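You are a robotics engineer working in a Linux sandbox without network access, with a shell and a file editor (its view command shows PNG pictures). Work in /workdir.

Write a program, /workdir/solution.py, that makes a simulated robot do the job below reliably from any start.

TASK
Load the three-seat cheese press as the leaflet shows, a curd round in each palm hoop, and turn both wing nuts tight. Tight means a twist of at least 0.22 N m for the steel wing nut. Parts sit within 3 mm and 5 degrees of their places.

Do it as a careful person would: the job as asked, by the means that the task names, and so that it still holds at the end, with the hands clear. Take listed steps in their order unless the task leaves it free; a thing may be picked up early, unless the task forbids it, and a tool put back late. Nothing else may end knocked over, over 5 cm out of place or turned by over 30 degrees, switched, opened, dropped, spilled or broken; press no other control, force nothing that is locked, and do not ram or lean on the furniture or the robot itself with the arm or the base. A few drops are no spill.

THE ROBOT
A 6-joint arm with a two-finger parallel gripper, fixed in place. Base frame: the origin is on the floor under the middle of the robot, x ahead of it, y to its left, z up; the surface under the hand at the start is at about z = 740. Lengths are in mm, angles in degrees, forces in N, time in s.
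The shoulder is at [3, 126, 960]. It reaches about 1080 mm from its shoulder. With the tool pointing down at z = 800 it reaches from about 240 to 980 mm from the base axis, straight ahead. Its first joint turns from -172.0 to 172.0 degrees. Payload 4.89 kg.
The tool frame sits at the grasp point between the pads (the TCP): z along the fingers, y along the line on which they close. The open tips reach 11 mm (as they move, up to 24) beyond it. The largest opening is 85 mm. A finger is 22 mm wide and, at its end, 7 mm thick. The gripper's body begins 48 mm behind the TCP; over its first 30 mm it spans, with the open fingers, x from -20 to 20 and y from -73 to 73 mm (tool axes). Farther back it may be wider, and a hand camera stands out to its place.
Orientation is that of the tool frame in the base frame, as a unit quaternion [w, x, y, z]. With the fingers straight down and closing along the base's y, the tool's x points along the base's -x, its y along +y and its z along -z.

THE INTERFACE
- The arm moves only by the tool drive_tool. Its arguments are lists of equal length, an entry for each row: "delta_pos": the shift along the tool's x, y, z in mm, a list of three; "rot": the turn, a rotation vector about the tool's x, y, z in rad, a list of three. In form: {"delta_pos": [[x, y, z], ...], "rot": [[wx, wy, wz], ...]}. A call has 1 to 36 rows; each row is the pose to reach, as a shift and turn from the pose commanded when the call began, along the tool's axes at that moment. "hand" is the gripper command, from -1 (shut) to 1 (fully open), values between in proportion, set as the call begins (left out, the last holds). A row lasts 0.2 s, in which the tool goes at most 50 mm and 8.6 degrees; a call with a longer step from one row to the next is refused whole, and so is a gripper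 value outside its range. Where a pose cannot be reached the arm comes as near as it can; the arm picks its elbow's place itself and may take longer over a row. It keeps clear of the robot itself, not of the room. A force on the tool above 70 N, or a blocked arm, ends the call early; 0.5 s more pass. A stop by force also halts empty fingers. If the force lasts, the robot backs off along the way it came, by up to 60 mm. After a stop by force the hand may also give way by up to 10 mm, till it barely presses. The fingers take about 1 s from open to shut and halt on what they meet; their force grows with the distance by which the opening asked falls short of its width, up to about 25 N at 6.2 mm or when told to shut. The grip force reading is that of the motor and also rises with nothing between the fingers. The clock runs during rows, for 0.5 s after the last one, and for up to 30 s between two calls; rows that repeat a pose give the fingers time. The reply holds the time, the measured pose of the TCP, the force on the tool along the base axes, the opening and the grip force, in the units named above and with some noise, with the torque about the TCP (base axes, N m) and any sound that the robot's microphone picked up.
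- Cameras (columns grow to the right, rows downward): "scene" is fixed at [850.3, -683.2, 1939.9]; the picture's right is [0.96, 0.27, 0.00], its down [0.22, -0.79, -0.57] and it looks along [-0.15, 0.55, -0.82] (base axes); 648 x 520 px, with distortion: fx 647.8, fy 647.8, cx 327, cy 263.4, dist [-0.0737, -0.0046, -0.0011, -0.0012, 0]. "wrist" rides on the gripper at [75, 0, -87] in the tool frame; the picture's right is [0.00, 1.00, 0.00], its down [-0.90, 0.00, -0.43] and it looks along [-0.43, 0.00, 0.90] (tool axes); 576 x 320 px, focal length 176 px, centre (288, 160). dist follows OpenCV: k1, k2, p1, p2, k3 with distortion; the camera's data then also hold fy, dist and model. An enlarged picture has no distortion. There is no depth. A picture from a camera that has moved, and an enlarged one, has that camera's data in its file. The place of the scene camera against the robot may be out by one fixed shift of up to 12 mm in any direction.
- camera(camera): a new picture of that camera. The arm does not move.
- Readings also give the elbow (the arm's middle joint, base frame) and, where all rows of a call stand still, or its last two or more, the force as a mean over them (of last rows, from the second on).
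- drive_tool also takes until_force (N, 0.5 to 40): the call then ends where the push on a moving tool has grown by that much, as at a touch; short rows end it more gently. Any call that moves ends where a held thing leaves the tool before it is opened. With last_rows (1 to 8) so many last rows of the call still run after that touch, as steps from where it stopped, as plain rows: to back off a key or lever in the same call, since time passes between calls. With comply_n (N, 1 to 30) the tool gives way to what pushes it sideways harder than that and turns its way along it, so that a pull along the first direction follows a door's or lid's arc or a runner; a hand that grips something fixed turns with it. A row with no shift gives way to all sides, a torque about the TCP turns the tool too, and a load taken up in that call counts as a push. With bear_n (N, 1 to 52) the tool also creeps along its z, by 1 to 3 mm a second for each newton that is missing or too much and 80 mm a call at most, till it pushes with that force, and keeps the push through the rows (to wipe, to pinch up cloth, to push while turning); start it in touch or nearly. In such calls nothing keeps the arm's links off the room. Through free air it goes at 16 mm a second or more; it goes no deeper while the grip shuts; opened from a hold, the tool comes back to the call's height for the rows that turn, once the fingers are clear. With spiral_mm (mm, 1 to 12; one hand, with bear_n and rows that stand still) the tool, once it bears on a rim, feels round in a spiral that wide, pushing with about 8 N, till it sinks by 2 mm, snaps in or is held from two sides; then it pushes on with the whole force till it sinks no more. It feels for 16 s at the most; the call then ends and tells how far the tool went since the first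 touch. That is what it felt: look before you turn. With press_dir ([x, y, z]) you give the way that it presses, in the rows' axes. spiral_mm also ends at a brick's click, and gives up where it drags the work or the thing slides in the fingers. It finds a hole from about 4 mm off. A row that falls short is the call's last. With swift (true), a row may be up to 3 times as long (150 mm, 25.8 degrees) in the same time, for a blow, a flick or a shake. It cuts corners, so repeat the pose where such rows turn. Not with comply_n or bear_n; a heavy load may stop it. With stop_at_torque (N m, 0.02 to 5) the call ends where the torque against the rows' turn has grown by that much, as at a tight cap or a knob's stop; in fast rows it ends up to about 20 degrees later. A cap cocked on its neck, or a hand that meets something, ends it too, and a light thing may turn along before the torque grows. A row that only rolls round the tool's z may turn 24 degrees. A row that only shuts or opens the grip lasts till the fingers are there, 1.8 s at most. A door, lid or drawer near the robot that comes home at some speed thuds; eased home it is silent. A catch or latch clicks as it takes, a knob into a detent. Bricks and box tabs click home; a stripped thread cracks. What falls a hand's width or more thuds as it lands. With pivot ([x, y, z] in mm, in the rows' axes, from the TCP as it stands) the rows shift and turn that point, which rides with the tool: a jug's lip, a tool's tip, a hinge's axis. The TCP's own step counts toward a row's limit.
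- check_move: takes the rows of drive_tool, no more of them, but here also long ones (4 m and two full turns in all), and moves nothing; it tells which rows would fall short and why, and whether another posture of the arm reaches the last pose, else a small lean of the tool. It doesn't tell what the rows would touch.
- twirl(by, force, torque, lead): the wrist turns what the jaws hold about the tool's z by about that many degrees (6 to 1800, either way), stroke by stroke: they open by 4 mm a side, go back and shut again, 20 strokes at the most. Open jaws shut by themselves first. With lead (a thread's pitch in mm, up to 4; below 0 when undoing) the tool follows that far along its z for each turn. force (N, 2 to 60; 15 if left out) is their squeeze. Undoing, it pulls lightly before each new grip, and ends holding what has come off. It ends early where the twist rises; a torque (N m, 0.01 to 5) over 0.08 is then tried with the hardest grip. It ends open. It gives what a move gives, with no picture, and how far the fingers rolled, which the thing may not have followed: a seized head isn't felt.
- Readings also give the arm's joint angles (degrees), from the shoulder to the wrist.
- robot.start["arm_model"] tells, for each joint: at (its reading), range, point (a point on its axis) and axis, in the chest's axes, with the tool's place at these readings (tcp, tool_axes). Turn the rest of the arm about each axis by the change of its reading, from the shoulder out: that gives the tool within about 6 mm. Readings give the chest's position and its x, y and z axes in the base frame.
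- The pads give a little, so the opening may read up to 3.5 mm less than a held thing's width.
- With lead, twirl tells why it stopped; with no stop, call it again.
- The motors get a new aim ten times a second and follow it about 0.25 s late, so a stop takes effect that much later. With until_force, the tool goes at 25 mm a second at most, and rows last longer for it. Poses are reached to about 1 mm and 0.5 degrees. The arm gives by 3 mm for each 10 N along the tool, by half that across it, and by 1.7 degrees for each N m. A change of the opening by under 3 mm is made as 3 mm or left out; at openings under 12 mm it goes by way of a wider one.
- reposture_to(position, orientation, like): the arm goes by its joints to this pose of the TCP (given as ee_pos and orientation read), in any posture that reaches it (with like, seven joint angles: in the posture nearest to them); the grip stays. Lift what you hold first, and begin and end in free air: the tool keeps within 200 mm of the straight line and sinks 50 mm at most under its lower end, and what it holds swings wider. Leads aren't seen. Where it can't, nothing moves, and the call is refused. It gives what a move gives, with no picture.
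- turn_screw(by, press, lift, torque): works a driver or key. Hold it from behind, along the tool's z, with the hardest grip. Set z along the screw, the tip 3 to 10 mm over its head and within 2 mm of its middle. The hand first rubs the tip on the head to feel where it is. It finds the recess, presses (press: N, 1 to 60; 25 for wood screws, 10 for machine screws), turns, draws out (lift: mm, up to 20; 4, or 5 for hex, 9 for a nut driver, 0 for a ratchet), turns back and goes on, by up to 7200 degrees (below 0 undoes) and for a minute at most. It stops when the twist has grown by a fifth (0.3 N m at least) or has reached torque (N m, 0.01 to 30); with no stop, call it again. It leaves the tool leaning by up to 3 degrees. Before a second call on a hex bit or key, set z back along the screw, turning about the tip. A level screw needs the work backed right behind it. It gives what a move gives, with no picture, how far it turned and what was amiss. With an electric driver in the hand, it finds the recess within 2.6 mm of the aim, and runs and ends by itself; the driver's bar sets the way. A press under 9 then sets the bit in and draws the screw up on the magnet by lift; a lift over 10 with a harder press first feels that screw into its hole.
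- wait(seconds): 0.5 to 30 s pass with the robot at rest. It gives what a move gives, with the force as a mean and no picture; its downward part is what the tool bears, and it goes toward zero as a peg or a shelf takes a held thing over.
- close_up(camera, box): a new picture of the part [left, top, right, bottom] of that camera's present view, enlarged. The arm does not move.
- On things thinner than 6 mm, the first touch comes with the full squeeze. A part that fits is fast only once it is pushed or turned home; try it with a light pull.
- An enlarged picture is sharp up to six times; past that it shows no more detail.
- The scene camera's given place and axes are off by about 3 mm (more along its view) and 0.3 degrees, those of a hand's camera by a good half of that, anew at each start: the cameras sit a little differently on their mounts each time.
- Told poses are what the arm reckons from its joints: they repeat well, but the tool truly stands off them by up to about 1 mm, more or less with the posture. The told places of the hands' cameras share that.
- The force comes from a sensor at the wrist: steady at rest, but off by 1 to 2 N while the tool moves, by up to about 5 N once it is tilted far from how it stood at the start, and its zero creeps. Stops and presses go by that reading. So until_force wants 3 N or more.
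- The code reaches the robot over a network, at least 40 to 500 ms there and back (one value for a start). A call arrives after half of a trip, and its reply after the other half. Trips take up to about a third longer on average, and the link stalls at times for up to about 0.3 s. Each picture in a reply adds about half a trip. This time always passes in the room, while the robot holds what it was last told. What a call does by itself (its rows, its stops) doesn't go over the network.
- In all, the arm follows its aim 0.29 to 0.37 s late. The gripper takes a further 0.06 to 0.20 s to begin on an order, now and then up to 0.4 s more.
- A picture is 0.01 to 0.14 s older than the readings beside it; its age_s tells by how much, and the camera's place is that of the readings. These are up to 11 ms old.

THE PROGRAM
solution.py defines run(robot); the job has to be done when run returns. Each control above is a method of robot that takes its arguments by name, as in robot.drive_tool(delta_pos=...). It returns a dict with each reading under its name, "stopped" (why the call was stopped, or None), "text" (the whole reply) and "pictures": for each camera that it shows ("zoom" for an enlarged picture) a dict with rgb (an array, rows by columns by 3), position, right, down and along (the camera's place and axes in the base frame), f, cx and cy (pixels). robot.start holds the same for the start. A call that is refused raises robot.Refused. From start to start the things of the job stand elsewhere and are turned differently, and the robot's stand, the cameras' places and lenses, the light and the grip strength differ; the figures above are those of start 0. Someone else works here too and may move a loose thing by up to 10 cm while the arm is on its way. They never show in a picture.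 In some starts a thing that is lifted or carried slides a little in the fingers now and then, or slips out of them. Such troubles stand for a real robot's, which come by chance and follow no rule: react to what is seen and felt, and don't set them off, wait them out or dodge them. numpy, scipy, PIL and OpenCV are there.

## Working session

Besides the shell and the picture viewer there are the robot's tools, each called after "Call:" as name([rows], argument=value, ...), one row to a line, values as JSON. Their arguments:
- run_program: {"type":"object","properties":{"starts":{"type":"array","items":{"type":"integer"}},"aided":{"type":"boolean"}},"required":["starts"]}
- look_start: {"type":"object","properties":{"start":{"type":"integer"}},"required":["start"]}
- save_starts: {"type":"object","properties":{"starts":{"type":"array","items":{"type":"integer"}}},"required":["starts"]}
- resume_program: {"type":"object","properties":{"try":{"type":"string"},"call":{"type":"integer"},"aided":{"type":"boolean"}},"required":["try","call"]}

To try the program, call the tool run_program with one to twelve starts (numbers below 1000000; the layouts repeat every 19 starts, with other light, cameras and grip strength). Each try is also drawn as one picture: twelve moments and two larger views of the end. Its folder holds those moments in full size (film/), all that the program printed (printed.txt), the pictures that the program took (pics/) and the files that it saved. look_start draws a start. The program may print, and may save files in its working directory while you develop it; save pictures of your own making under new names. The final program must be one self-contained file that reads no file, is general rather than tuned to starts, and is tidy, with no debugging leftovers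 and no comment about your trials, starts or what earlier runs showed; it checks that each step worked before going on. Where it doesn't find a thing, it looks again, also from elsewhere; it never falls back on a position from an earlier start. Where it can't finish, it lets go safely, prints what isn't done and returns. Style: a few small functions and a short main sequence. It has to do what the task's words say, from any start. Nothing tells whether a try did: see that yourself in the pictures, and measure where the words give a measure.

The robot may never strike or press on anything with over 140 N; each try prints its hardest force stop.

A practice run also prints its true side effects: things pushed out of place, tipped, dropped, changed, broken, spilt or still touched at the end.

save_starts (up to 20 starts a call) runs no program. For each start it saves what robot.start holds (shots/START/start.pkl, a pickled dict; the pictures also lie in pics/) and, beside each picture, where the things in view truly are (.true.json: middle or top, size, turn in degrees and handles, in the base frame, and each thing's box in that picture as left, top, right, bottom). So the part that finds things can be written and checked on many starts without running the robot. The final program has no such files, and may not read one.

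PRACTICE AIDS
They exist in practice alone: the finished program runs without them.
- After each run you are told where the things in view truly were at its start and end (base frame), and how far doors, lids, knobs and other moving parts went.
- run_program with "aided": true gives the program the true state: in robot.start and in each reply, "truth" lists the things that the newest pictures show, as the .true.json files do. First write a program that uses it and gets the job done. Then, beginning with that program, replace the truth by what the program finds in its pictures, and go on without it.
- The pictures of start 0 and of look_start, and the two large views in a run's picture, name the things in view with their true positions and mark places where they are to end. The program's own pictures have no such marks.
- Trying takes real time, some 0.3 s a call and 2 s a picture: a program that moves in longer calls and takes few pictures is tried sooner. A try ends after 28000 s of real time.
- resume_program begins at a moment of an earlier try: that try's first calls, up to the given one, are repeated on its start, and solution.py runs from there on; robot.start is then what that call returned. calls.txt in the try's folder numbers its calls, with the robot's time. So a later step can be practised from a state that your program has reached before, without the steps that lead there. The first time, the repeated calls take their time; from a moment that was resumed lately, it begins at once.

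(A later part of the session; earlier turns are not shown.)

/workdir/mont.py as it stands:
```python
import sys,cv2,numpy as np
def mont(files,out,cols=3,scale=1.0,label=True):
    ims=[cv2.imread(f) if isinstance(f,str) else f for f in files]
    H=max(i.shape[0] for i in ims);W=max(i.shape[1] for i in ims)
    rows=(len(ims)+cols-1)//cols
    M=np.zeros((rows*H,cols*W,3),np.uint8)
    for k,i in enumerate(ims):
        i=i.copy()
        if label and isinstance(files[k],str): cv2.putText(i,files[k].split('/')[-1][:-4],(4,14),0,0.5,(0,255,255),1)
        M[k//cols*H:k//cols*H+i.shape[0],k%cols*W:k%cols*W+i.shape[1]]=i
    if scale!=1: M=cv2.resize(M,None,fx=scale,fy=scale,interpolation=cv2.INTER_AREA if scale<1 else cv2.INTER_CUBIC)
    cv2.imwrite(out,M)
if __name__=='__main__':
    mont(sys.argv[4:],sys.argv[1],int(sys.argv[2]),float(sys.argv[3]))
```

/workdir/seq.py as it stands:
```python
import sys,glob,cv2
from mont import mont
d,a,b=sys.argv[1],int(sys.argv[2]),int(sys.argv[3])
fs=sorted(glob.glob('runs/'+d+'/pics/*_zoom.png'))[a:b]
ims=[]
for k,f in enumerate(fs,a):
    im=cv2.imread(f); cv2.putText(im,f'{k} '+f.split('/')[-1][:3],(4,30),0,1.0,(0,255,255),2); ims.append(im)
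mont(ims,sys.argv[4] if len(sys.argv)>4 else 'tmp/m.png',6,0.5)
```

Call:
run_program(starts=[312,313,314,315,316,317,318,319,320,321,322,323])

```text
start 312: the program ran to its end; ended at 1083 s after 457 calls; force stops 0; side effects: none; picture: runs/046_start312/film.png
truly, at the start (base frame, mm): three-seat press bed middle [235.0, 518.0, 805.0], turned 0.0 degrees; plaited palm hoop middle [556.0, 459.0, 762.0], turned 5.0 degrees; fresh curd round middle [20.0, 572.0, 755.0], turned 79.0 degrees; beech follower middle [539.0, 581.0, 758.0], turned -93.0 degrees; plaited palm hoop middle [333.0, 681.0, 762.0], turned -96.0 degrees; fresh curd round middle [12.0, 267.0, 755.0], turned 66.0 degrees; beech follower middle [768.0, 600.0, 758.0], turned -99.0 degrees; plaited palm hoop middle [663.0, 617.0, 762.0], turned 82.0 degrees; fresh curd round middle [46.0, 788.0, 755.0], turned -17.0 degrees; beech follower middle [738.0, 493.0, 758.0], turned -19.0 degrees; dark press beam middle [250.0, 605.0, 750.0], turned 0.0 degrees; brass collar middle [98.0, 324.0, 746.0], turned 127.0 degrees; brass collar middle [344.0, 414.0, 746.0], turned -33.0 degrees; steel wing nut middle [-212.0, 363.0, 747.0], turned 173.0 degrees; steel wing nut middle [12.0, 391.0, 747.0], turned -175.0 degrees
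truly, at the end (base frame, mm): three-seat press bed middle [235.0, 519.0, 805.0], turned 0.0 degrees; plaited palm hoop middle [235.0, 518.0, 783.0], turned -27.0 degrees; beech follower middle [154.0, 520.0, 809.0], turned -123.0 degrees; plaited palm hoop middle [155.0, 519.0, 783.0], turned -157.0 degrees; beech follower middle [315.0, 519.0, 809.0], turned -130.0 degrees; plaited palm hoop middle [315.0, 518.0, 783.0], turned 58.0 degrees; beech follower middle [235.0, 519.0, 809.0], turned -50.0 degrees; dark press beam middle [235.0, 520.0, 837.0], turned -1.0 degrees; brass collar middle [364.0, 518.0, 853.0], turned 67.0 degrees; brass collar middle [105.0, 521.0, 853.0], turned -65.0 degrees; steel wing nut middle [365.0, 518.0, 871.0], turned -97.0 degrees; steel wing nut middle [105.0, 520.0, 871.0], turned 3.0 degrees; press leaflet middle [312.0, 846.0, 873.0], turned -6.0 degrees
A nut is tight at 0.84 N m.
A nut is tight at 0.58 N m.
The press is loaded and both nuts are tight.

start 313: the program ran to its end; ended at 1115 s after 549 calls; force stops 0; side effects: none; picture: runs/046_start313/film.png
truly, at the start (base frame, mm): three-seat press bed middle [629.0, 30.0, 805.0], turned 37.0 degrees; plaited palm hoop middle [520.0, 147.0, 762.0], turned -114.0 degrees; fresh curd round middle [433.0, 365.0, 762.0], turned -89.0 degrees; beech follower middle [888.0, 91.0, 758.0], turned 169.0 degrees; plaited palm hoop middle [1034.0, 25.0, 762.0], turned 157.0 degrees; fresh curd round middle [417.0, 195.0, 755.0], turned 96.0 degrees; beech follower middle [1040.0, -110.0, 758.0], turned 26.0 degrees; plaited palm hoop middle [790.0, -209.0, 762.0], turned -26.0 degrees; fresh curd round middle [439.0, 480.0, 755.0], turned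 -44.0 degrees; beech follower middle [816.0, 32.0, 758.0], turned -57.0 degrees; dark press beam middle [761.0, 293.0, 750.0], turned -37.0 degrees; brass collar middle [666.0, 564.0, 746.0], turned -41.0 degrees; brass collar middle [275.0, 342.0, 746.0], turned -116.0 degrees; steel wing nut middle [594.0, 493.0, 747.0], turned 69.0 degrees; steel wing nut middle [374.0, 265.0, 747.0], turned 156.0 degrees
truly, at the end (base frame, mm): three-seat press bed middle [631.0, 31.0, 805.0], turned 37.0 degrees; plaited palm hoop middle [566.0, -17.0, 783.0], turned -78.0 degrees; beech follower middle [632.0, 31.0, 809.0], turned -154.0 degrees; plaited palm hoop middle [695.0, 78.0, 783.0], turned -151.0 degrees; beech follower middle [695.0, 78.0, 809.0], turned 62.0 degrees; plaited palm hoop middle [631.0, 31.0, 783.0], turned 22.0 degrees; beech follower middle [566.0, -16.0, 809.0], turned -5.0 degrees; dark press beam middle [630.0, 32.0, 837.0], turned 37.0 degrees; brass collar middle [735.0, 109.0, 853.0], turned -34.0 degrees; brass collar middle [526.0, -47.0, 853.0], turned -123.0 degrees; steel wing nut middle [735.0, 109.0, 871.0], turned 177.0 degrees; steel wing nut middle [527.0, -47.0, 871.0], turned -145.0 degrees; white draining board middle [541.0, 316.0, 745.0], turned -31.0 degrees; press leaflet middle [922.0, 436.0, 873.0], turned -58.0 degrees
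A nut is tight at 0.62 N m.
A nut is tight at 0.51 N m.
The press is loaded and both nuts are tight.

start 314: the program ran to its end; ended at 1059 s after 519 calls; force stops 0; side effects: none; picture: runs/046_start314/film.png
truly, at the start (base frame, mm): three-seat press bed middle [456.0, 153.0, 805.0], turned -130.0 degrees; plaited palm hoop middle [957.0, 122.0, 762.0], turned -115.0 degrees; fresh curd round middle [259.0, 282.0, 755.0], turned 78.0 degrees; beech follower middle [687.0, -69.0, 758.0], turned -76.0 degrees; plaited palm hoop middle [859.0, -220.0, 762.0], turned -28.0 degrees; fresh curd round middle [401.0, 284.0, 762.0], turned -67.0 degrees; beech follower middle [615.0, 56.0, 758.0], turned -118.0 degrees; plaited palm hoop middle [1016.0, 4.0, 762.0], turned -67.0 degrees; fresh curd round middle [227.0, 458.0, 755.0], turned 136.0 degrees; beech follower middle [882.0, -69.0, 758.0], turned 129.0 degrees; dark press beam middle [730.0, 174.0, 750.0], turned -50.0 degrees; brass collar middle [702.0, 296.0, 746.0], turned -62.0 degrees; brass collar middle [526.0, 381.0, 746.0], turned 11.0 degrees; steel wing nut middle [428.0, 533.0, 747.0], turned 21.0 degrees; steel wing nut middle [486.0, 433.0, 747.0], turned 125.0 degrees
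truly, at the end (base frame, mm): three-seat press bed middle [456.0, 152.0, 805.0], turned -129.0 degrees; plaited palm hoop middle [457.0, 152.0, 783.0], turned -63.0 degrees; beech follower middle [457.0, 153.0, 809.0], turned -10.0 degrees; plaited palm hoop middle [406.0, 91.0, 783.0], turned -106.0 degrees; beech follower middle [406.0, 91.0, 809.0], turned -67.0 degrees; plaited palm hoop middle [506.0, 215.0, 783.0], turned -12.0 degrees; beech follower middle [505.0, 215.0, 809.0], turned -165.0 degrees; dark press beam middle [456.0, 152.0, 837.0], turned -129.0 degrees; brass collar middle [539.0, 253.0, 853.0], turned -27.0 degrees; brass collar middle [374.0, 51.0, 853.0], turned 60.0 degrees; steel wing nut middle [374.0, 52.0, 871.0], turned 135.0 degrees; steel wing nut middle [538.0, 253.0, 871.0], turned 162.0 degrees
A nut is tight at 0.73 N m.
A nut is tight at 0.63 N m.
The press is loaded and both nuts are tight.

start 315: the program ran to its end; ended at 1117 s after 511 calls; force stops 0; side effects: none; picture: runs/046_start315/film.png
truly, at the start (base frame, mm): three-seat press bed middle [574.0, 90.0, 805.0], turned -179.0 degrees; plaited palm hoop middle [902.0, 94.0, 762.0], turned 21.0 degrees; fresh curd round middle [590.0, 509.0, 755.0], turned 84.0 degrees; beech follower middle [991.0, 212.0, 758.0], turned -103.0 degrees; plaited palm hoop middle [845.0, -169.0, 762.0], turned -23.0 degrees; fresh curd round middle [320.0, 624.0, 755.0], turned 145.0 degrees; beech follower middle [781.0, -44.0, 758.0], turned -101.0 degrees; plaited palm hoop middle [1059.0, 92.0, 762.0], turned 83.0 degrees; fresh curd round middle [370.0, 198.0, 755.0], turned 154.0 degrees; beech follower middle [912.0, -86.0, 758.0],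 turned 126.0 degrees; dark press beam middle [732.0, 250.0, 750.0], turned -47.0 degrees; brass collar middle [329.0, 376.0, 746.0], turned 160.0 degrees; brass collar middle [486.0, 557.0, 746.0], turned -67.0 degrees; steel wing nut middle [438.0, 596.0, 747.0], turned 88.0 degrees; steel wing nut middle [253.0, 451.0, 747.0], turned -15.0 degrees; white draining board middle [414.0, 414.0, 745.0], turned -45.0 degrees
truly, at the end (base frame, mm): three-seat press bed middle [574.0, 91.0, 805.0], turned -179.0 degrees; plaited palm hoop middle [494.0, 90.0, 783.0], turned 23.0 degrees; beech follower middle [653.0, 93.0, 809.0], turned -102.0 degrees; plaited palm hoop middle [574.0, 92.0, 783.0], turned -6.0 degrees; fresh curd round middle [652.0, 94.0, 776.0], turned 102.0 degrees; beech follower middle [494.0, 90.0, 809.0], turned -85.0 degrees; plaited palm hoop middle [653.0, 93.0, 783.0], turned 115.0 degrees; beech follower middle [574.0, 91.0, 809.0], turned 143.0 degrees; dark press beam middle [574.0, 92.0, 837.0], turned 2.0 degrees; brass collar middle [445.0, 88.0, 853.0], turned 132.0 degrees; brass collar middle [705.0, 95.0, 853.0], turned -111.0 degrees; steel wing nut middle [444.0, 88.0, 871.0], turned 95.0 degrees; steel wing nut middle [704.0, 94.0, 871.0], turned 81.0 degrees
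Trying again: a hoop is no longer where it was
A nut is tight at 0.92 N m.
A nut is tight at 0.64 N m.
The press is loaded and both nuts are tight.

start 316: the program ran to its end; ended at 1280 s after 485 calls; force stops 0; side effects: none; picture: runs/046_start316/film.png
truly, at the start (base frame, mm): three-seat press bed middle [493.0, 169.0, 805.0], turned 134.0 degrees; plaited palm hoop middle [681.0, 182.0, 762.0], turned -49.0 degrees; fresh curd round middle [228.0, 557.0, 755.0], turned 12.0 degrees; beech follower middle [699.0, -217.0, 758.0], turned -91.0 degrees; plaited palm hoop middle [923.0, -160.0, 762.0], turned 128.0 degrees; fresh curd round middle [376.0, 581.0, 755.0], turned 109.0 degrees; beech follower middle [837.0, 172.0, 758.0], turned 8.0 degrees; plaited palm hoop middle [947.0, -13.0, 762.0], turned 127.0 degrees; fresh curd round middle [216.0, 269.0, 755.0], turned 36.0 degrees; beech follower middle [710.0, 56.0, 758.0], turned -60.0 degrees; dark press beam middle [552.0, 440.0, 750.0], turned -47.0 degrees; brass collar middle [669.0, 282.0, 746.0], turned 111.0 degrees; brass collar middle [507.0, 386.0, 746.0], turned -53.0 degrees; steel wing nut middle [592.0, 252.0, 747.0], turned -161.0 degrees; steel wing nut middle [411.0, 480.0, 747.0], turned 151.0 degrees
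truly, at the end (base frame, mm): three-seat press bed middle [493.0, 170.0, 805.0], turned 133.0 degrees; plaited palm hoop middle [548.0, 112.0, 783.0], turned -111.0 degrees; beech follower middle [439.0, 228.0, 809.0], turned -107.0 degrees; plaited palm hoop middle [493.0, 170.0, 783.0], turned 114.0 degrees; beech follower middle [493.0, 170.0, 809.0], turned -39.0 degrees; plaited palm hoop middle [439.0, 228.0, 783.0], turned 109.0 degrees; beech follower middle [548.0, 111.0, 809.0], turned -92.0 degrees; dark press beam middle [493.0, 169.0, 837.0], turned -46.0 degrees; brass collar middle [583.0, 75.0, 853.0], turned 50.0 degrees; brass collar middle [404.0, 264.0, 853.0], turned -129.0 degrees; steel wing nut middle [582.0, 75.0, 871.0], turned -146.0 degrees; steel wing nut middle [404.0, 264.0, 871.0], turned 37.0 degrees
A nut is tight at 0.65 N m.
A nut is tight at 0.72 N m.
The press is loaded and both nuts are tight.

start 317: the program ran to its end; ended at 964 s after 450 calls; force stops 0; side effects: none; picture: runs/046_start317/film.png
truly, at the start (base frame, mm): three-seat press bed middle [414.0, -222.0, 805.0], turned 2.0 degrees; plaited palm hoop middle [542.0, -460.0, 762.0], turned -16.0 degrees; fresh curd round middle [389.0, 72.0, 755.0], turned -178.0 degrees; beech follower middle [434.0, -642.0, 758.0], turned 157.0 degrees; plaited palm hoop middle [411.0, -399.0, 762.0], turned -54.0 degrees; fresh curd round middle [670.0, -49.0, 755.0], turned 73.0 degrees; beech follower middle [635.0, -585.0, 758.0], turned -7.0 degrees; plaited palm hoop middle [676.0, -322.0, 762.0], turned -179.0 degrees; fresh curd round middle [559.0, 61.0, 765.0], turned 2.0 degrees; beech follower middle [696.0, -498.0, 758.0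], turned 146.0 degrees; dark press beam middle [602.0, -170.0, 750.0], turned -89.0 degrees; brass collar middle [712.0, 123.0, 746.0], turned -96.0 degrees; brass collar middle [547.0, -101.0, 746.0], turned 90.0 degrees; steel wing nut middle [666.0, 258.0, 747.0], turned 17.0 degrees; steel wing nut middle [610.0, 184.0, 747.0], turned 13.0 degrees; white draining board middle [522.0, 55.0, 745.0], turned -91.0 degrees
truly, at the end (base frame, mm): three-seat press bed middle [414.0, -222.0, 805.0], turned 2.0 degrees; plaited palm hoop middle [414.0, -222.0, 783.0], turned 30.0 degrees; beech follower middle [414.0, -222.0, 809.0], turned -140.0 degrees; plaited palm hoop middle [334.0, -226.0, 783.0], turned 10.0 degrees; beech follower middle [494.0, -219.0, 809.0], turned 41.0 degrees; plaited palm hoop middle [494.0, -219.0, 783.0], turned -148.0 degrees; beech follower middle [335.0, -226.0, 809.0], turned -167.0 degrees; dark press beam middle [414.0, -223.0, 837.0], turned -178.0 degrees; brass collar middle [544.0, -217.0, 853.0], turned -94.0 degrees; brass collar middle [284.0, -228.0, 853.0], turned 122.0 degrees; steel wing nut middle [284.0, -227.0, 871.0], turned -71.0 degrees; steel wing nut middle [544.0, -217.0, 872.0], turned -88.0 degrees; press leaflet middle [850.0, -174.0, 873.0], turned -81.0 degrees; white draining board middle [522.0, 55.0, 745.0], turned -91.0 degrees
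A nut is tight at 0.46 N m.
A nut is tight at 0.46 N m.
The press is loaded and both nuts are tight.

start 318: the program ran to its end; ended at 1040 s after 459 calls; force stops 0; side effects: none; picture: runs/046_start318/film.png
truly, at the start (base frame, mm): three-seat press bed middle [647.0, 148.0, 805.0], turned -45.0 degrees; plaited palm hoop middle [480.0, 84.0, 762.0], turned -120.0 degrees; fresh curd round middle [639.0, 478.0, 755.0], turned 113.0 degrees; beech follower middle [550.0, 9.0, 758.0], turned 0.0 degrees; plaited palm hoop middle [972.0, 63.0, 762.0], turned 112.0 degrees; fresh curd round middle [405.0, 556.0, 755.0], turned 124.0 degrees; beech follower middle [799.0, -172.0, 758.0], turned 15.0 degrees; plaited palm hoop middle [1020.0, -110.0, 762.0], turned 50.0 degrees; fresh curd round middle [304.0, 465.0, 755.0], turned 57.0 degrees; beech follower middle [612.0, -93.0, 758.0], turned -146.0 degrees; dark press beam middle [726.0, 209.0, 750.0], turned -49.0 degrees; brass collar middle [593.0, 411.0, 746.0], turned -160.0 degrees; brass collar middle [519.0, 477.0, 746.0], turned -125.0 degrees; steel wing nut middle [690.0, 365.0, 747.0], turned -52.0 degrees; steel wing nut middle [389.0, 253.0, 747.0], turned 174.0 degrees; white draining board middle [414.0, 343.0, 745.0], turned -45.0 degrees
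truly, at the end (base frame, mm): three-seat press bed middle [648.0, 148.0, 805.0], turned -45.0 degrees; plaited palm hoop middle [704.0, 91.0, 783.0], turned -165.0 degrees; beech follower middle [704.0, 92.0, 809.0], turned -31.0 degrees; plaited palm hoop middle [648.0, 148.0, 783.0], turned 67.0 degrees; beech follower middle [592.0, 205.0, 809.0], turned 0.0 degrees; plaited palm hoop middle [592.0, 205.0, 783.0], turned 5.0 degrees; beech follower middle [648.0, 147.0, 809.0], turned -161.0 degrees; dark press beam middle [648.0, 149.0, 837.0], turned -45.0 degrees; brass collar middle [740.0, 57.0, 853.0], turned 140.0 degrees; brass collar middle [557.0, 240.0, 853.0], turned 160.0 degrees; steel wing nut middle [740.0, 56.0, 871.0], turned -148.0 degrees; steel wing nut middle [556.0, 240.0, 871.0], turned -104.0 degrees; press leaflet middle [904.0, 354.0, 873.0], turned -47.0 degrees
A nut is tight at 0.70 N m.
A nut is tight at 0.47 N m.
The press is loaded and both nuts are tight.

start 319: the program ran to its end; ended at 1149 s after 510 calls; force stops 0; side effects: none; picture: runs/046_start319/film.png
truly, at the start (base frame, mm): three-seat press bed middle [558.0, 299.0, 805.0], turned -44.0 degrees; plaited palm hoop middle [701.0, -89.0, 762.0], turned 124.0 degrees; fresh curd round middle [355.0, 432.0, 765.0], turned 65.0 degrees; beech follower middle [773.0, 179.0, 758.0], turned -128.0 degrees; plaited palm hoop middle [567.0, 112.0, 762.0], turned 81.0 degrees; fresh curd round middle [348.0, 721.0, 755.0], turned -170.0 degrees; beech follower middle [827.0, 120.0, 758.0], turned -58.0 degrees; plaited palm hoop middle [631.0, 20.0, 762.0], turned 42.0 degrees; fresh curd round middle [431.0, 213.0, 755.0], turned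 26.0 degrees; beech follower middle [965.0, 260.0, 758.0], turned 138.0 degrees; dark press beam middle [628.0, 363.0, 750.0], turned -46.0 degrees; brass collar middle [469.0, 646.0, 746.0], turned -15.0 degrees; brass collar middle [615.0, 480.0, 746.0], turned 18.0 degrees; steel wing nut middle [523.0, 527.0, 747.0], turned 69.0 degrees; steel wing nut middle [378.0, 278.0, 747.0], turned 65.0 degrees
truly, at the end (base frame, mm): three-seat press bed middle [560.0, 302.0, 805.0], turned -44.0 degrees; plaited palm hoop middle [504.0, 358.0, 783.0], turned 107.0 degrees; beech follower middle [617.0, 247.0, 809.0], turned -173.0 degrees; plaited palm hoop middle [617.0, 246.0, 783.0], turned 34.0 degrees; beech follower middle [561.0, 302.0, 809.0], turned -103.0 degrees; plaited palm hoop middle [560.0, 302.0, 783.0], turned 20.0 degrees; beech follower middle [504.0, 358.0, 809.0], turned 78.0 degrees; dark press beam middle [560.0, 301.0, 837.0], turned -44.0 degrees; brass collar middle [468.0, 394.0, 853.0], turned -105.0 degrees; brass collar middle [653.0, 212.0, 853.0], turned -26.0 degrees; steel wing nut middle [467.0, 393.0, 871.0], turned 112.0 degrees; steel wing nut middle [653.0, 211.0, 871.0], turned -137.0 degrees; press leaflet middle [817.0, 515.0, 873.0], turned -37.0 degrees
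Trying again: a part has slipped
Trying again: a part has slipped
Trying again: a part has slipped
Trying again: a part has slipped
A nut is tight at 0.74 N m.
A nut is tight at 0.55 N m.
The press is loaded and both nuts are tight.

start 320: the program ran to its end; ended at 1182 s after 522 calls; force stops 0; side effects: none; picture: runs/046_start320/film.png
truly, at the start (base frame, mm): three-seat press bed middle [368.0, -383.0, 805.0], turned 0.0 degrees; plaited palm hoop middle [499.0, -211.0, 762.0], turned 177.0 degrees; fresh curd round middle [363.0, -214.0, 755.0], turned 166.0 degrees; beech follower middle [554.0, -509.0, 758.0], turned 152.0 degrees; plaited palm hoop middle [443.0, -581.0, 762.0], turned -158.0 degrees; fresh curd round middle [594.0, 95.0, 755.0], turned -38.0 degrees; beech follower middle [418.0, -724.0, 758.0], turned 158.0 degrees; plaited palm hoop middle [571.0, -775.0, 762.0], turned -120.0 degrees; fresh curd round middle [656.0, -84.0, 755.0], turned 149.0 degrees; beech follower middle [695.0, -707.0, 758.0], turned -110.0 degrees; dark press beam middle [605.0, -300.0, 750.0], turned -90.0 degrees; brass collar middle [726.0, -36.0, 746.0], turned 119.0 degrees; brass collar middle [469.0, 153.0, 746.0], turned -175.0 degrees; steel wing nut middle [663.0, -199.0, 747.0], turned -122.0 degrees; steel wing nut middle [291.0, -37.0, 747.0], turned -146.0 degrees
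truly, at the end (base frame, mm): three-seat press bed middle [368.0, -383.0, 805.0], turned 0.0 degrees; plaited palm hoop middle [289.0, -382.0, 783.0], turned -139.0 degrees; beech follower middle [289.0, -383.0, 809.0], turned -149.0 degrees; plaited palm hoop middle [369.0, -383.0, 783.0], turned -98.0 degrees; beech follower middle [369.0, -383.0, 809.0], turned -127.0 degrees; plaited palm hoop middle [449.0, -383.0, 783.0], turned -58.0 degrees; beech follower middle [448.0, -383.0, 809.0], turned -50.0 degrees; dark press beam middle [368.0, -382.0, 837.0], turned 180.0 degrees; brass collar middle [239.0, -382.0, 853.0], turned 135.0 degrees; brass collar middle [499.0, -382.0, 853.0], turned -175.0 degrees; steel wing nut middle [238.0, -382.0, 872.0], turned -103.0 degrees; steel wing nut middle [498.0, -383.0, 871.0], turned -67.0 degrees
Trying again: a part has slipped
Trying again: a part has slipped
Trying again: a part has slipped
A nut is tight at 0.46 N m.
A nut is tight at 0.46 N m.
The press is loaded and both nuts are tight.

start 321: the program ran to its end; ended at 922 s after 376 calls; force stops 0; side effects: none; picture: runs/046_start321/film.png
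truly, at the start (base frame, mm): three-seat press bed middle [503.0, -201.0, 805.0], turned -96.0 degrees; plaited palm hoop middle [539.0, -413.0, 762.0], turned -97.0 degrees; fresh curd round middle [387.0, 128.0, 755.0], turned 97.0 degrees; beech follower middle [307.0, -341.0, 758.0], turned 59.0 degrees; plaited palm hoop middle [655.0, -537.0, 762.0], turned -93.0 degrees; fresh curd round middle [603.0, 0.0, 755.0], turned 91.0 degrees; beech follower middle [256.0, -468.0, 758.0], turned 167.0 degrees; plaited palm hoop middle [447.0, -549.0, 762.0], turned -29.0 degrees; fresh curd round middle [437.0, 291.0, 755.0], turned -136.0 degrees; beech follower middle [349.0, -195.0, 758.0], turned 17.0 degrees; dark press beam middle [653.0, -239.0, 750.0], turned 100.0 degrees; brass collar middle [603.0, 73.0, 746.0], turned 2.0 degrees; brass collar middle [618.0, 130.0, 746.0], turned 135.0 degrees; steel wing nut middle [694.0, 45.0, 747.0], turned -98.0 degrees; steel wing nut middle [653.0, 226.0, 747.0], turned -39.0 degrees; white draining board middle [485.0, 100.0, 745.0], turned -90.0 degrees
truly, at the end (base frame, mm): three-seat press bed middle [503.0, -201.0, 805.0], turned -95.0 degrees; plaited palm hoop middle [496.0, -281.0, 783.0], turned -162.0 degrees; beech follower middle [504.0, -201.0, 809.0], turned 38.0 degrees; plaited palm hoop middle [512.0, -122.0, 783.0], turned -129.0 degrees; beech follower middle [511.0, -121.0, 809.0], turned 161.0 degrees; plaited palm hoop middle [503.0, -201.0, 783.0], turned -45.0 degrees; beech follower middle [496.0, -281.0, 809.0], turned -18.0 degrees; dark press beam middle [504.0, -201.0, 837.0], turned 85.0 degrees; brass collar middle [490.0, -331.0, 853.0], turned -80.0 degrees; brass collar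 middle [516.0, -73.0, 853.0], turned 10.0 degrees; steel wing nut middle [491.0, -331.0, 877.0], turned 138.0 degrees; steel wing nut middle [581.0, -103.0, 755.0], turned -76.0 degrees
Trying again: a part has slipped
Trying again: a part has slipped
Trying again: a part has slipped
Trying again: a part has slipped
Trying again: a part has slipped
Stopped: a nut is lost. Not done: nut, tightening

start 322: the program ran to its end; ended at 1227 s after 546 calls; force stops 0; side effects: none; picture: runs/046_start322/film.png
truly, at the start (base frame, mm): three-seat press bed middle [250.0, 437.0, 805.0], turned 19.0 degrees; plaited palm hoop middle [348.0, 697.0, 762.0], turned -14.0 degrees; fresh curd round middle [-6.0, 324.0, 755.0], turned -152.0 degrees; beech follower middle [520.0, 517.0, 758.0], turned -1.0 degrees; plaited palm hoop middle [598.0, 650.0, 762.0], turned 2.0 degrees; fresh curd round middle [2.0, 579.0, 755.0], turned 119.0 degrees; beech follower middle [498.0, 642.0, 758.0], turned 124.0 degrees; plaited palm hoop middle [564.0, 343.0, 762.0], turned -142.0 degrees; fresh curd round middle [-228.0, 671.0, 755.0], turned -99.0 degrees; beech follower middle [614.0, 524.0, 758.0], turned 169.0 degrees; dark press beam middle [224.0, 602.0, 750.0], turned 1.0 degrees; brass collar middle [-244.0, 473.0, 746.0], turned -102.0 degrees; brass collar middle [57.0, 695.0, 746.0], turned -117.0 degrees; steel wing nut middle [-96.0, 296.0, 747.0], turned -22.0 degrees; steel wing nut middle [-109.0, 617.0, 747.0], turned 12.0 degrees; white draining board middle [-100.0, 485.0, 745.0], turned 0.0 degrees
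truly, at the end (base frame, mm): three-seat press bed middle [250.0, 437.0, 805.0], turned 19.0 degrees; plaited palm hoop middle [175.0, 410.0, 783.0], turned -55.0 degrees; beech follower middle [174.0, 410.0, 809.0], turned -12.0 degrees; plaited palm hoop middle [325.0, 463.0, 783.0], turned -8.0 degrees; beech follower middle [249.0, 437.0, 809.0], turned 99.0 degrees; plaited palm hoop middle [250.0, 436.0, 783.0], turned -136.0 degrees; beech follower middle [325.0, 464.0, 809.0], turned 158.0 degrees; dark press beam middle [250.0, 437.0, 837.0], turned 19.0 degrees; brass collar middle [372.0, 480.0, 853.0], turned -115.0 degrees; brass collar middle [127.0, 393.0, 853.0], turned -172.0 degrees; steel wing nut middle [372.0, 480.0, 871.0], turned 26.0 degrees; steel wing nut middle [127.0, 394.0, 872.0], turned 41.0 degrees; white draining board middle [-100.0, 485.0, 745.0], turned 0.0 degrees
Trying again: a part has slipped
Trying again: a part has slipped
Trying again: a part has slipped
A nut is tight at 0.46 N m.
A nut is tight at 0.47 N m.
The press is loaded and both nuts are tight.

start 323: the program ran to its end; ended at 974 s after 460 calls; force stops 0; side effects: none; picture: runs/046_start323/film.png
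truly, at the start (base frame, mm): three-seat press bed middle [564.0, 65.0, 805.0], turned -155.0 degrees; plaited palm hoop middle [720.0, 293.0, 762.0], turned 138.0 degrees; fresh curd round middle [264.0, 280.0, 755.0], turned 142.0 degrees; beech follower middle [912.0, -205.0, 758.0], turned 68.0 degrees; plaited palm hoop middle [853.0, 167.0, 762.0], turned -34.0 degrees; fresh curd round middle [535.0, 536.0, 755.0], turned -145.0 degrees; beech follower middle [827.0, -118.0, 758.0], turned 99.0 degrees; plaited palm hoop middle [775.0, 50.0, 762.0], turned 120.0 degrees; fresh curd round middle [405.0, 143.0, 755.0], turned 108.0 degrees; beech follower middle [972.0, -44.0, 758.0], turned -36.0 degrees; dark press beam middle [669.0, 253.0, 750.0], turned -45.0 degrees; brass collar middle [541.0, 286.0, 746.0], turned -31.0 degrees; brass collar middle [517.0, 220.0, 746.0], turned 95.0 degrees; steel wing nut middle [209.0, 465.0, 747.0], turned 142.0 degrees; steel wing nut middle [498.0, 417.0, 747.0], turned -166.0 degrees
truly, at the end (base frame, mm): three-seat press bed middle [564.0, 65.0, 805.0], turned -155.0 degrees; plaited palm hoop middle [564.0, 66.0, 783.0], turned 148.0 degrees; beech follower middle [564.0, 66.0, 809.0], turned 108.0 degrees; plaited palm hoop middle [636.0, 100.0, 783.0], turned -8.0 degrees; beech follower middle [492.0, 32.0, 809.0], turned 139.0 degrees; plaited palm hoop middle [492.0, 32.0, 783.0], turned 145.0 degrees; beech follower middle [636.0, 99.0, 809.0], turned -11.0 degrees; dark press beam middle [564.0, 65.0, 837.0], turned 25.0 degrees; brass collar middle [682.0, 120.0, 853.0], turned -20.0 degrees; brass collar middle [446.0, 9.0, 853.0], turned 105.0 degrees; steel wing nut middle [682.0, 121.0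, 871.0], turned -50.0 degrees; steel wing nut middle [446.0, 10.0, 871.0], turned -10.0 degrees
A nut is tight at 0.48 N m.
A nut is tight at 0.64 N m.
The press is loaded and both nuts are tight.
```

```bash
cd /workdir && ls runs/046_start321/pics/*_zoom.png | wc -l; python seq.py 046_start321 92 116; tail -75 runs/046_start321/calls.txt | tr '\n' ';'
```

```text
137
302 697.2 s drive_tool;303 697.3 s close_up;304 700.0 s drive_tool;305 700.1 s close_up;306 704.7 s drive_tool;307 706.3 s drive_tool;308 712.0 s drive_tool;309 712.2 s close_up;310 713.3 s drive_tool;311 715.4 s drive_tool;312 717.0 s wait;313 718.6 s drive_tool;314 719.7 s drive_tool;315 726.1 s drive_tool;316 726.2 s close_up;317 730.4 s drive_tool;318 730.6 s close_up;319 735.3 s drive_tool;320 735.5 s close_up;321 755.3 s drive_tool;322 755.5 s close_up;323 760.0 s drive_tool;324 763.0 s drive_tool;325 767.5 s drive_tool;326 769.1 s drive_tool;327 772.4 s drive_tool;328 772.6 s close_up;329 777.9 s drive_tool;330 778.0 s close_up;331 782.8 s drive_tool;332 782.9 s close_up;333 805.3 s drive_tool;334 805.5 s close_up;335 808.2 s drive_tool;336 808.4 s close_up;337 811.1 s drive_tool;338 811.2 s close_up;339 814.0 s drive_tool;340 814.1 s close_up;341 820.1 s drive_tool;342 820.3 s close_up;343 823.0 s drive_tool;344 823.1 s close_up;345 825.9 s drive_tool;346 826.1 s close_up;347 828.6 s drive_tool;348 828.7 s close_up;349 859.5 s drive_tool;350 859.7 s close_up;351 862.0 s drive_tool;352 862.2 s close_up;353 864.7 s drive_tool;354 864.9 s close_up;355 867.2 s drive_tool;356 867.4 s close_up;357 869.7 s drive_tool;358 869.9 s close_up;359 872.2 s drive_tool;360 872.4 s close_up;361 874.7 s drive_tool;362 874.9 s close_up;363 877.2 s drive_tool;364 877.3 s close_up;365 879.7 s drive_tool;366 879.9 s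 close_up;367 882.2 s drive_tool;368 882.4 s close_up;369 884.7 s drive_tool;370 884.9 s close_up;371 887.2 s drive_tool;372 887.4 s close_up;373 889.9 s drive_tool;374 890.1 s close_up;375 921.4 s drive_tool;376 922.4 s drive_tool;
```

View /workdir/tmp/m.png

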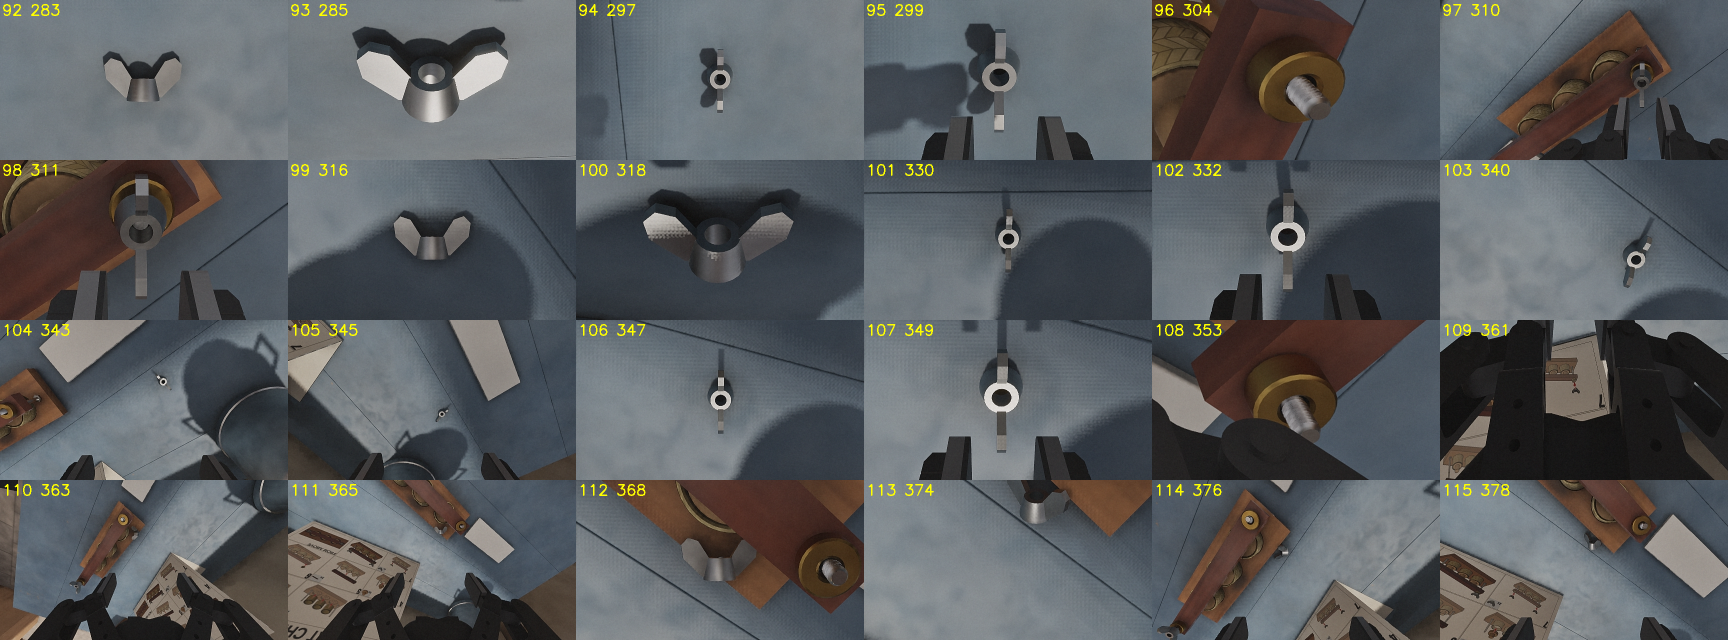

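```bash
cd /workdir && python - <<E
import glob,cv2
from mont import mont
fs=sorted(glob.glob('runs/046_start321/pics/*_zoom.png'))
ims=[]
for k in (110,112,113,114,115):
    im=cv2.imread(fs[k])
    ims.append(im)
def crop(k,x,y,r=45):
    im=cv2.imread(fs[k]); return cv2.resize(im[max(y-r,0):y+r,x-int(r*1.8):x+int(r*1.8)],(576,320),interpolation=cv2.INTER_CUBIC)
mont([ims[1],ims[2],crop(110,266,112),crop(114,262,142),crop(115,304,128),ims[3]],'tmp/m.png',3)
E
```

```text
(no output)
```

View /workdir/tmp/m.png

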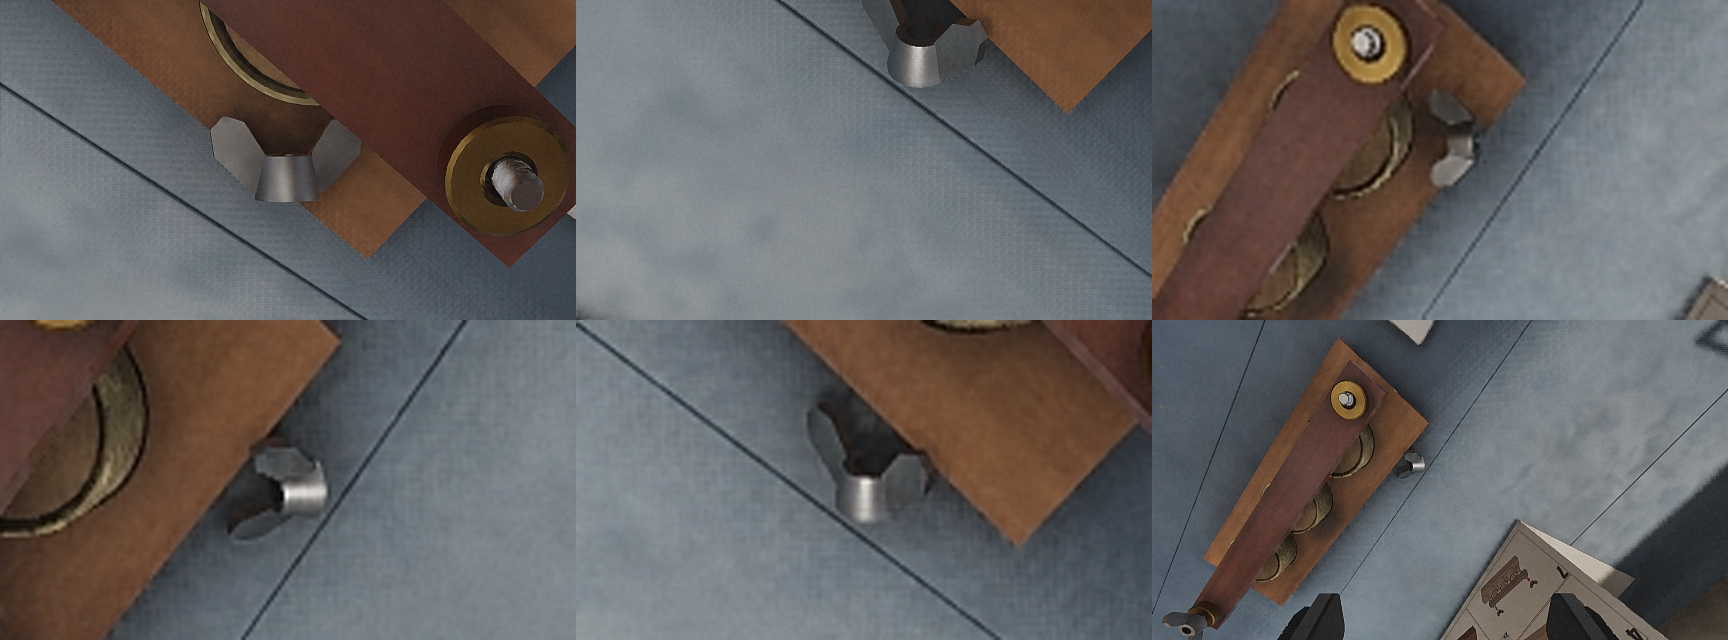

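```bash
cd /workdir && cat ds.py src/t_log.py build.py; cat runs/046_start321/pics/374_zoom.json | head -c 600; sed -n 1,30p t38.py
```

```text
import pickle,cv2,numpy as np,glob
def load(d):
    L=pickle.load(open(d+'/log.pkl','rb'))
    return L
def rgb(e): return cv2.imdecode(e['pic']['png'],1)[:,:,::-1].copy()
def pic(e): return dict(e['pic'],rgb=rgb(e))

import pickle, builtins
TRACE=open('trace.txt','w')
def say(*a):
    builtins.print(*a,file=TRACE,flush=True)
LOG = []
TAG=['survey']
def trace(tag, arm, goal, options):
    r=arm.reply
    extra={k:v for k,v in r.items() if k not in ('stopped','text','time_s','ee_pos','orientation','wrist_force','wrist_torque','grip_width','grip_force','joint angles','elbow','chest position','chest axes','truth','pictures','mean force','arm_model') and not k.startswith(('joints allow','stopped in'))}
    e=(arm.pose-goal)[:3,3]
    say(f"    t={r['time_s']} p={r['ee_pos']} e={np.round(e,1).tolist()} F={r['wrist_force']} T={r['wrist_torque']} w={r['grip_width']} gf={r['grip_force']} q6={r['joint angles'][6]} {options or ''} {(r['stopped'] or '')[:70]} {str(extra or '')[:150]}")
def keep(eye, reply):
    pic=reply['pictures']['zoom']
    p={k:v for k,v in pic.items() if k!='rgb'}; p['png']=cv2.imencode('.png',pic['rgb'][:,:,::-1])[1]
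    LOG.append(dict(tag=TAG[0],pic=p,pose=eye.arm.pose.copy(),opening=eye.arm.opening,truth=reply.get('truth'),time=eye.arm.reply['time_s'],table=eye.table,error=eye.error))
    say('    pic',len(LOG)-1,TAG[0])
def dump():
    pickle.dump(LOG,open('log.pkl','wb'))
def truth_error(part):
    T=[t for t in (LOG[-1]['truth'] or []) if part.name.replace('face','curd') in t['name']] if LOG else []
    if not T: return ''
    m=part.middle[:3,3].copy()
    if part.name=='bed': m[2]=805
    t=min(T,key=lambda t:np.linalg.norm(t['centre']-m))
    return f"ERR {np.round(m-t['centre'],1)} ttilt {t['tilt']} dyaw {round((heading(part.pose[:,0])-t['yaw']+90)%180-90) if part.kind.half[0] else ''}"
import sys,re
files=['a_geom','b_arm','c_plan','d_fit','e_chart','f_eye','f_sight','g_job']
src=''.join(open(f'/workdir/src/{f}.py').read() for f in files)
if 'final' in sys.argv:
    src=''.join(l for l in src.splitlines(True) if not l.rstrip().endswith('#dbg'))
else:
    src+=open('/workdir/src/t_log.py').read()
    for a in sys.argv[1:]:
        if a.endswith('.py'): src+=open(a).read()
open('/workdir/solution.py','w').write(src)
compile(src,'solution.py','exec'); print(len(src.splitlines()),'lines')
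{"position": [556.9, -142.0, 1033.2], "right": [-0.5878, 0.809, 0.0002], "down": [0.7297, 0.53, 0.432], "along": [0.3495, 0.2541, -0.9019], "f": 894.9, "cx": 275.3, "cy": 304.8, "age_s": 0.041}# survey regression against truth
from dev2 import *
import sys
runs=[r for r in sorted(glob.glob('runs/02[59]_*')+glob.glob('runs/03[02357]_*')) if glob.glob(r+'/log.pkl') and any(e['tag']=='calib' for e in load(r))][int(sys.argv[1])::2]
F=[]; S.say=lambda *a:F.append(a); low={}
for r in runs:
    L,ey,chart=ready2(r); P=alltruth(L); F.clear()
    b=S.Bench.__new__(S.Bench); b.parts=[]; b.doubts=[]
    for name,kind in S.KINDS.items():
        if kind.count: b.find(chart,name,kind.count)
    bad=[(t.name,np.round(t.middle[:2,3]).tolist()) for t in P if not any(p.name==t.name and S.apart(p.middle,t.middle)<9 for p in b.parts)]
    for f in F: low.setdefault(f[1],[]).append(float(f[2]))
    if bad: print(r[5:],len(P),len(b.parts),bad,flush=True)
print(len(runs),{k:sorted(v)[:4] for k,v in low.items()})
```

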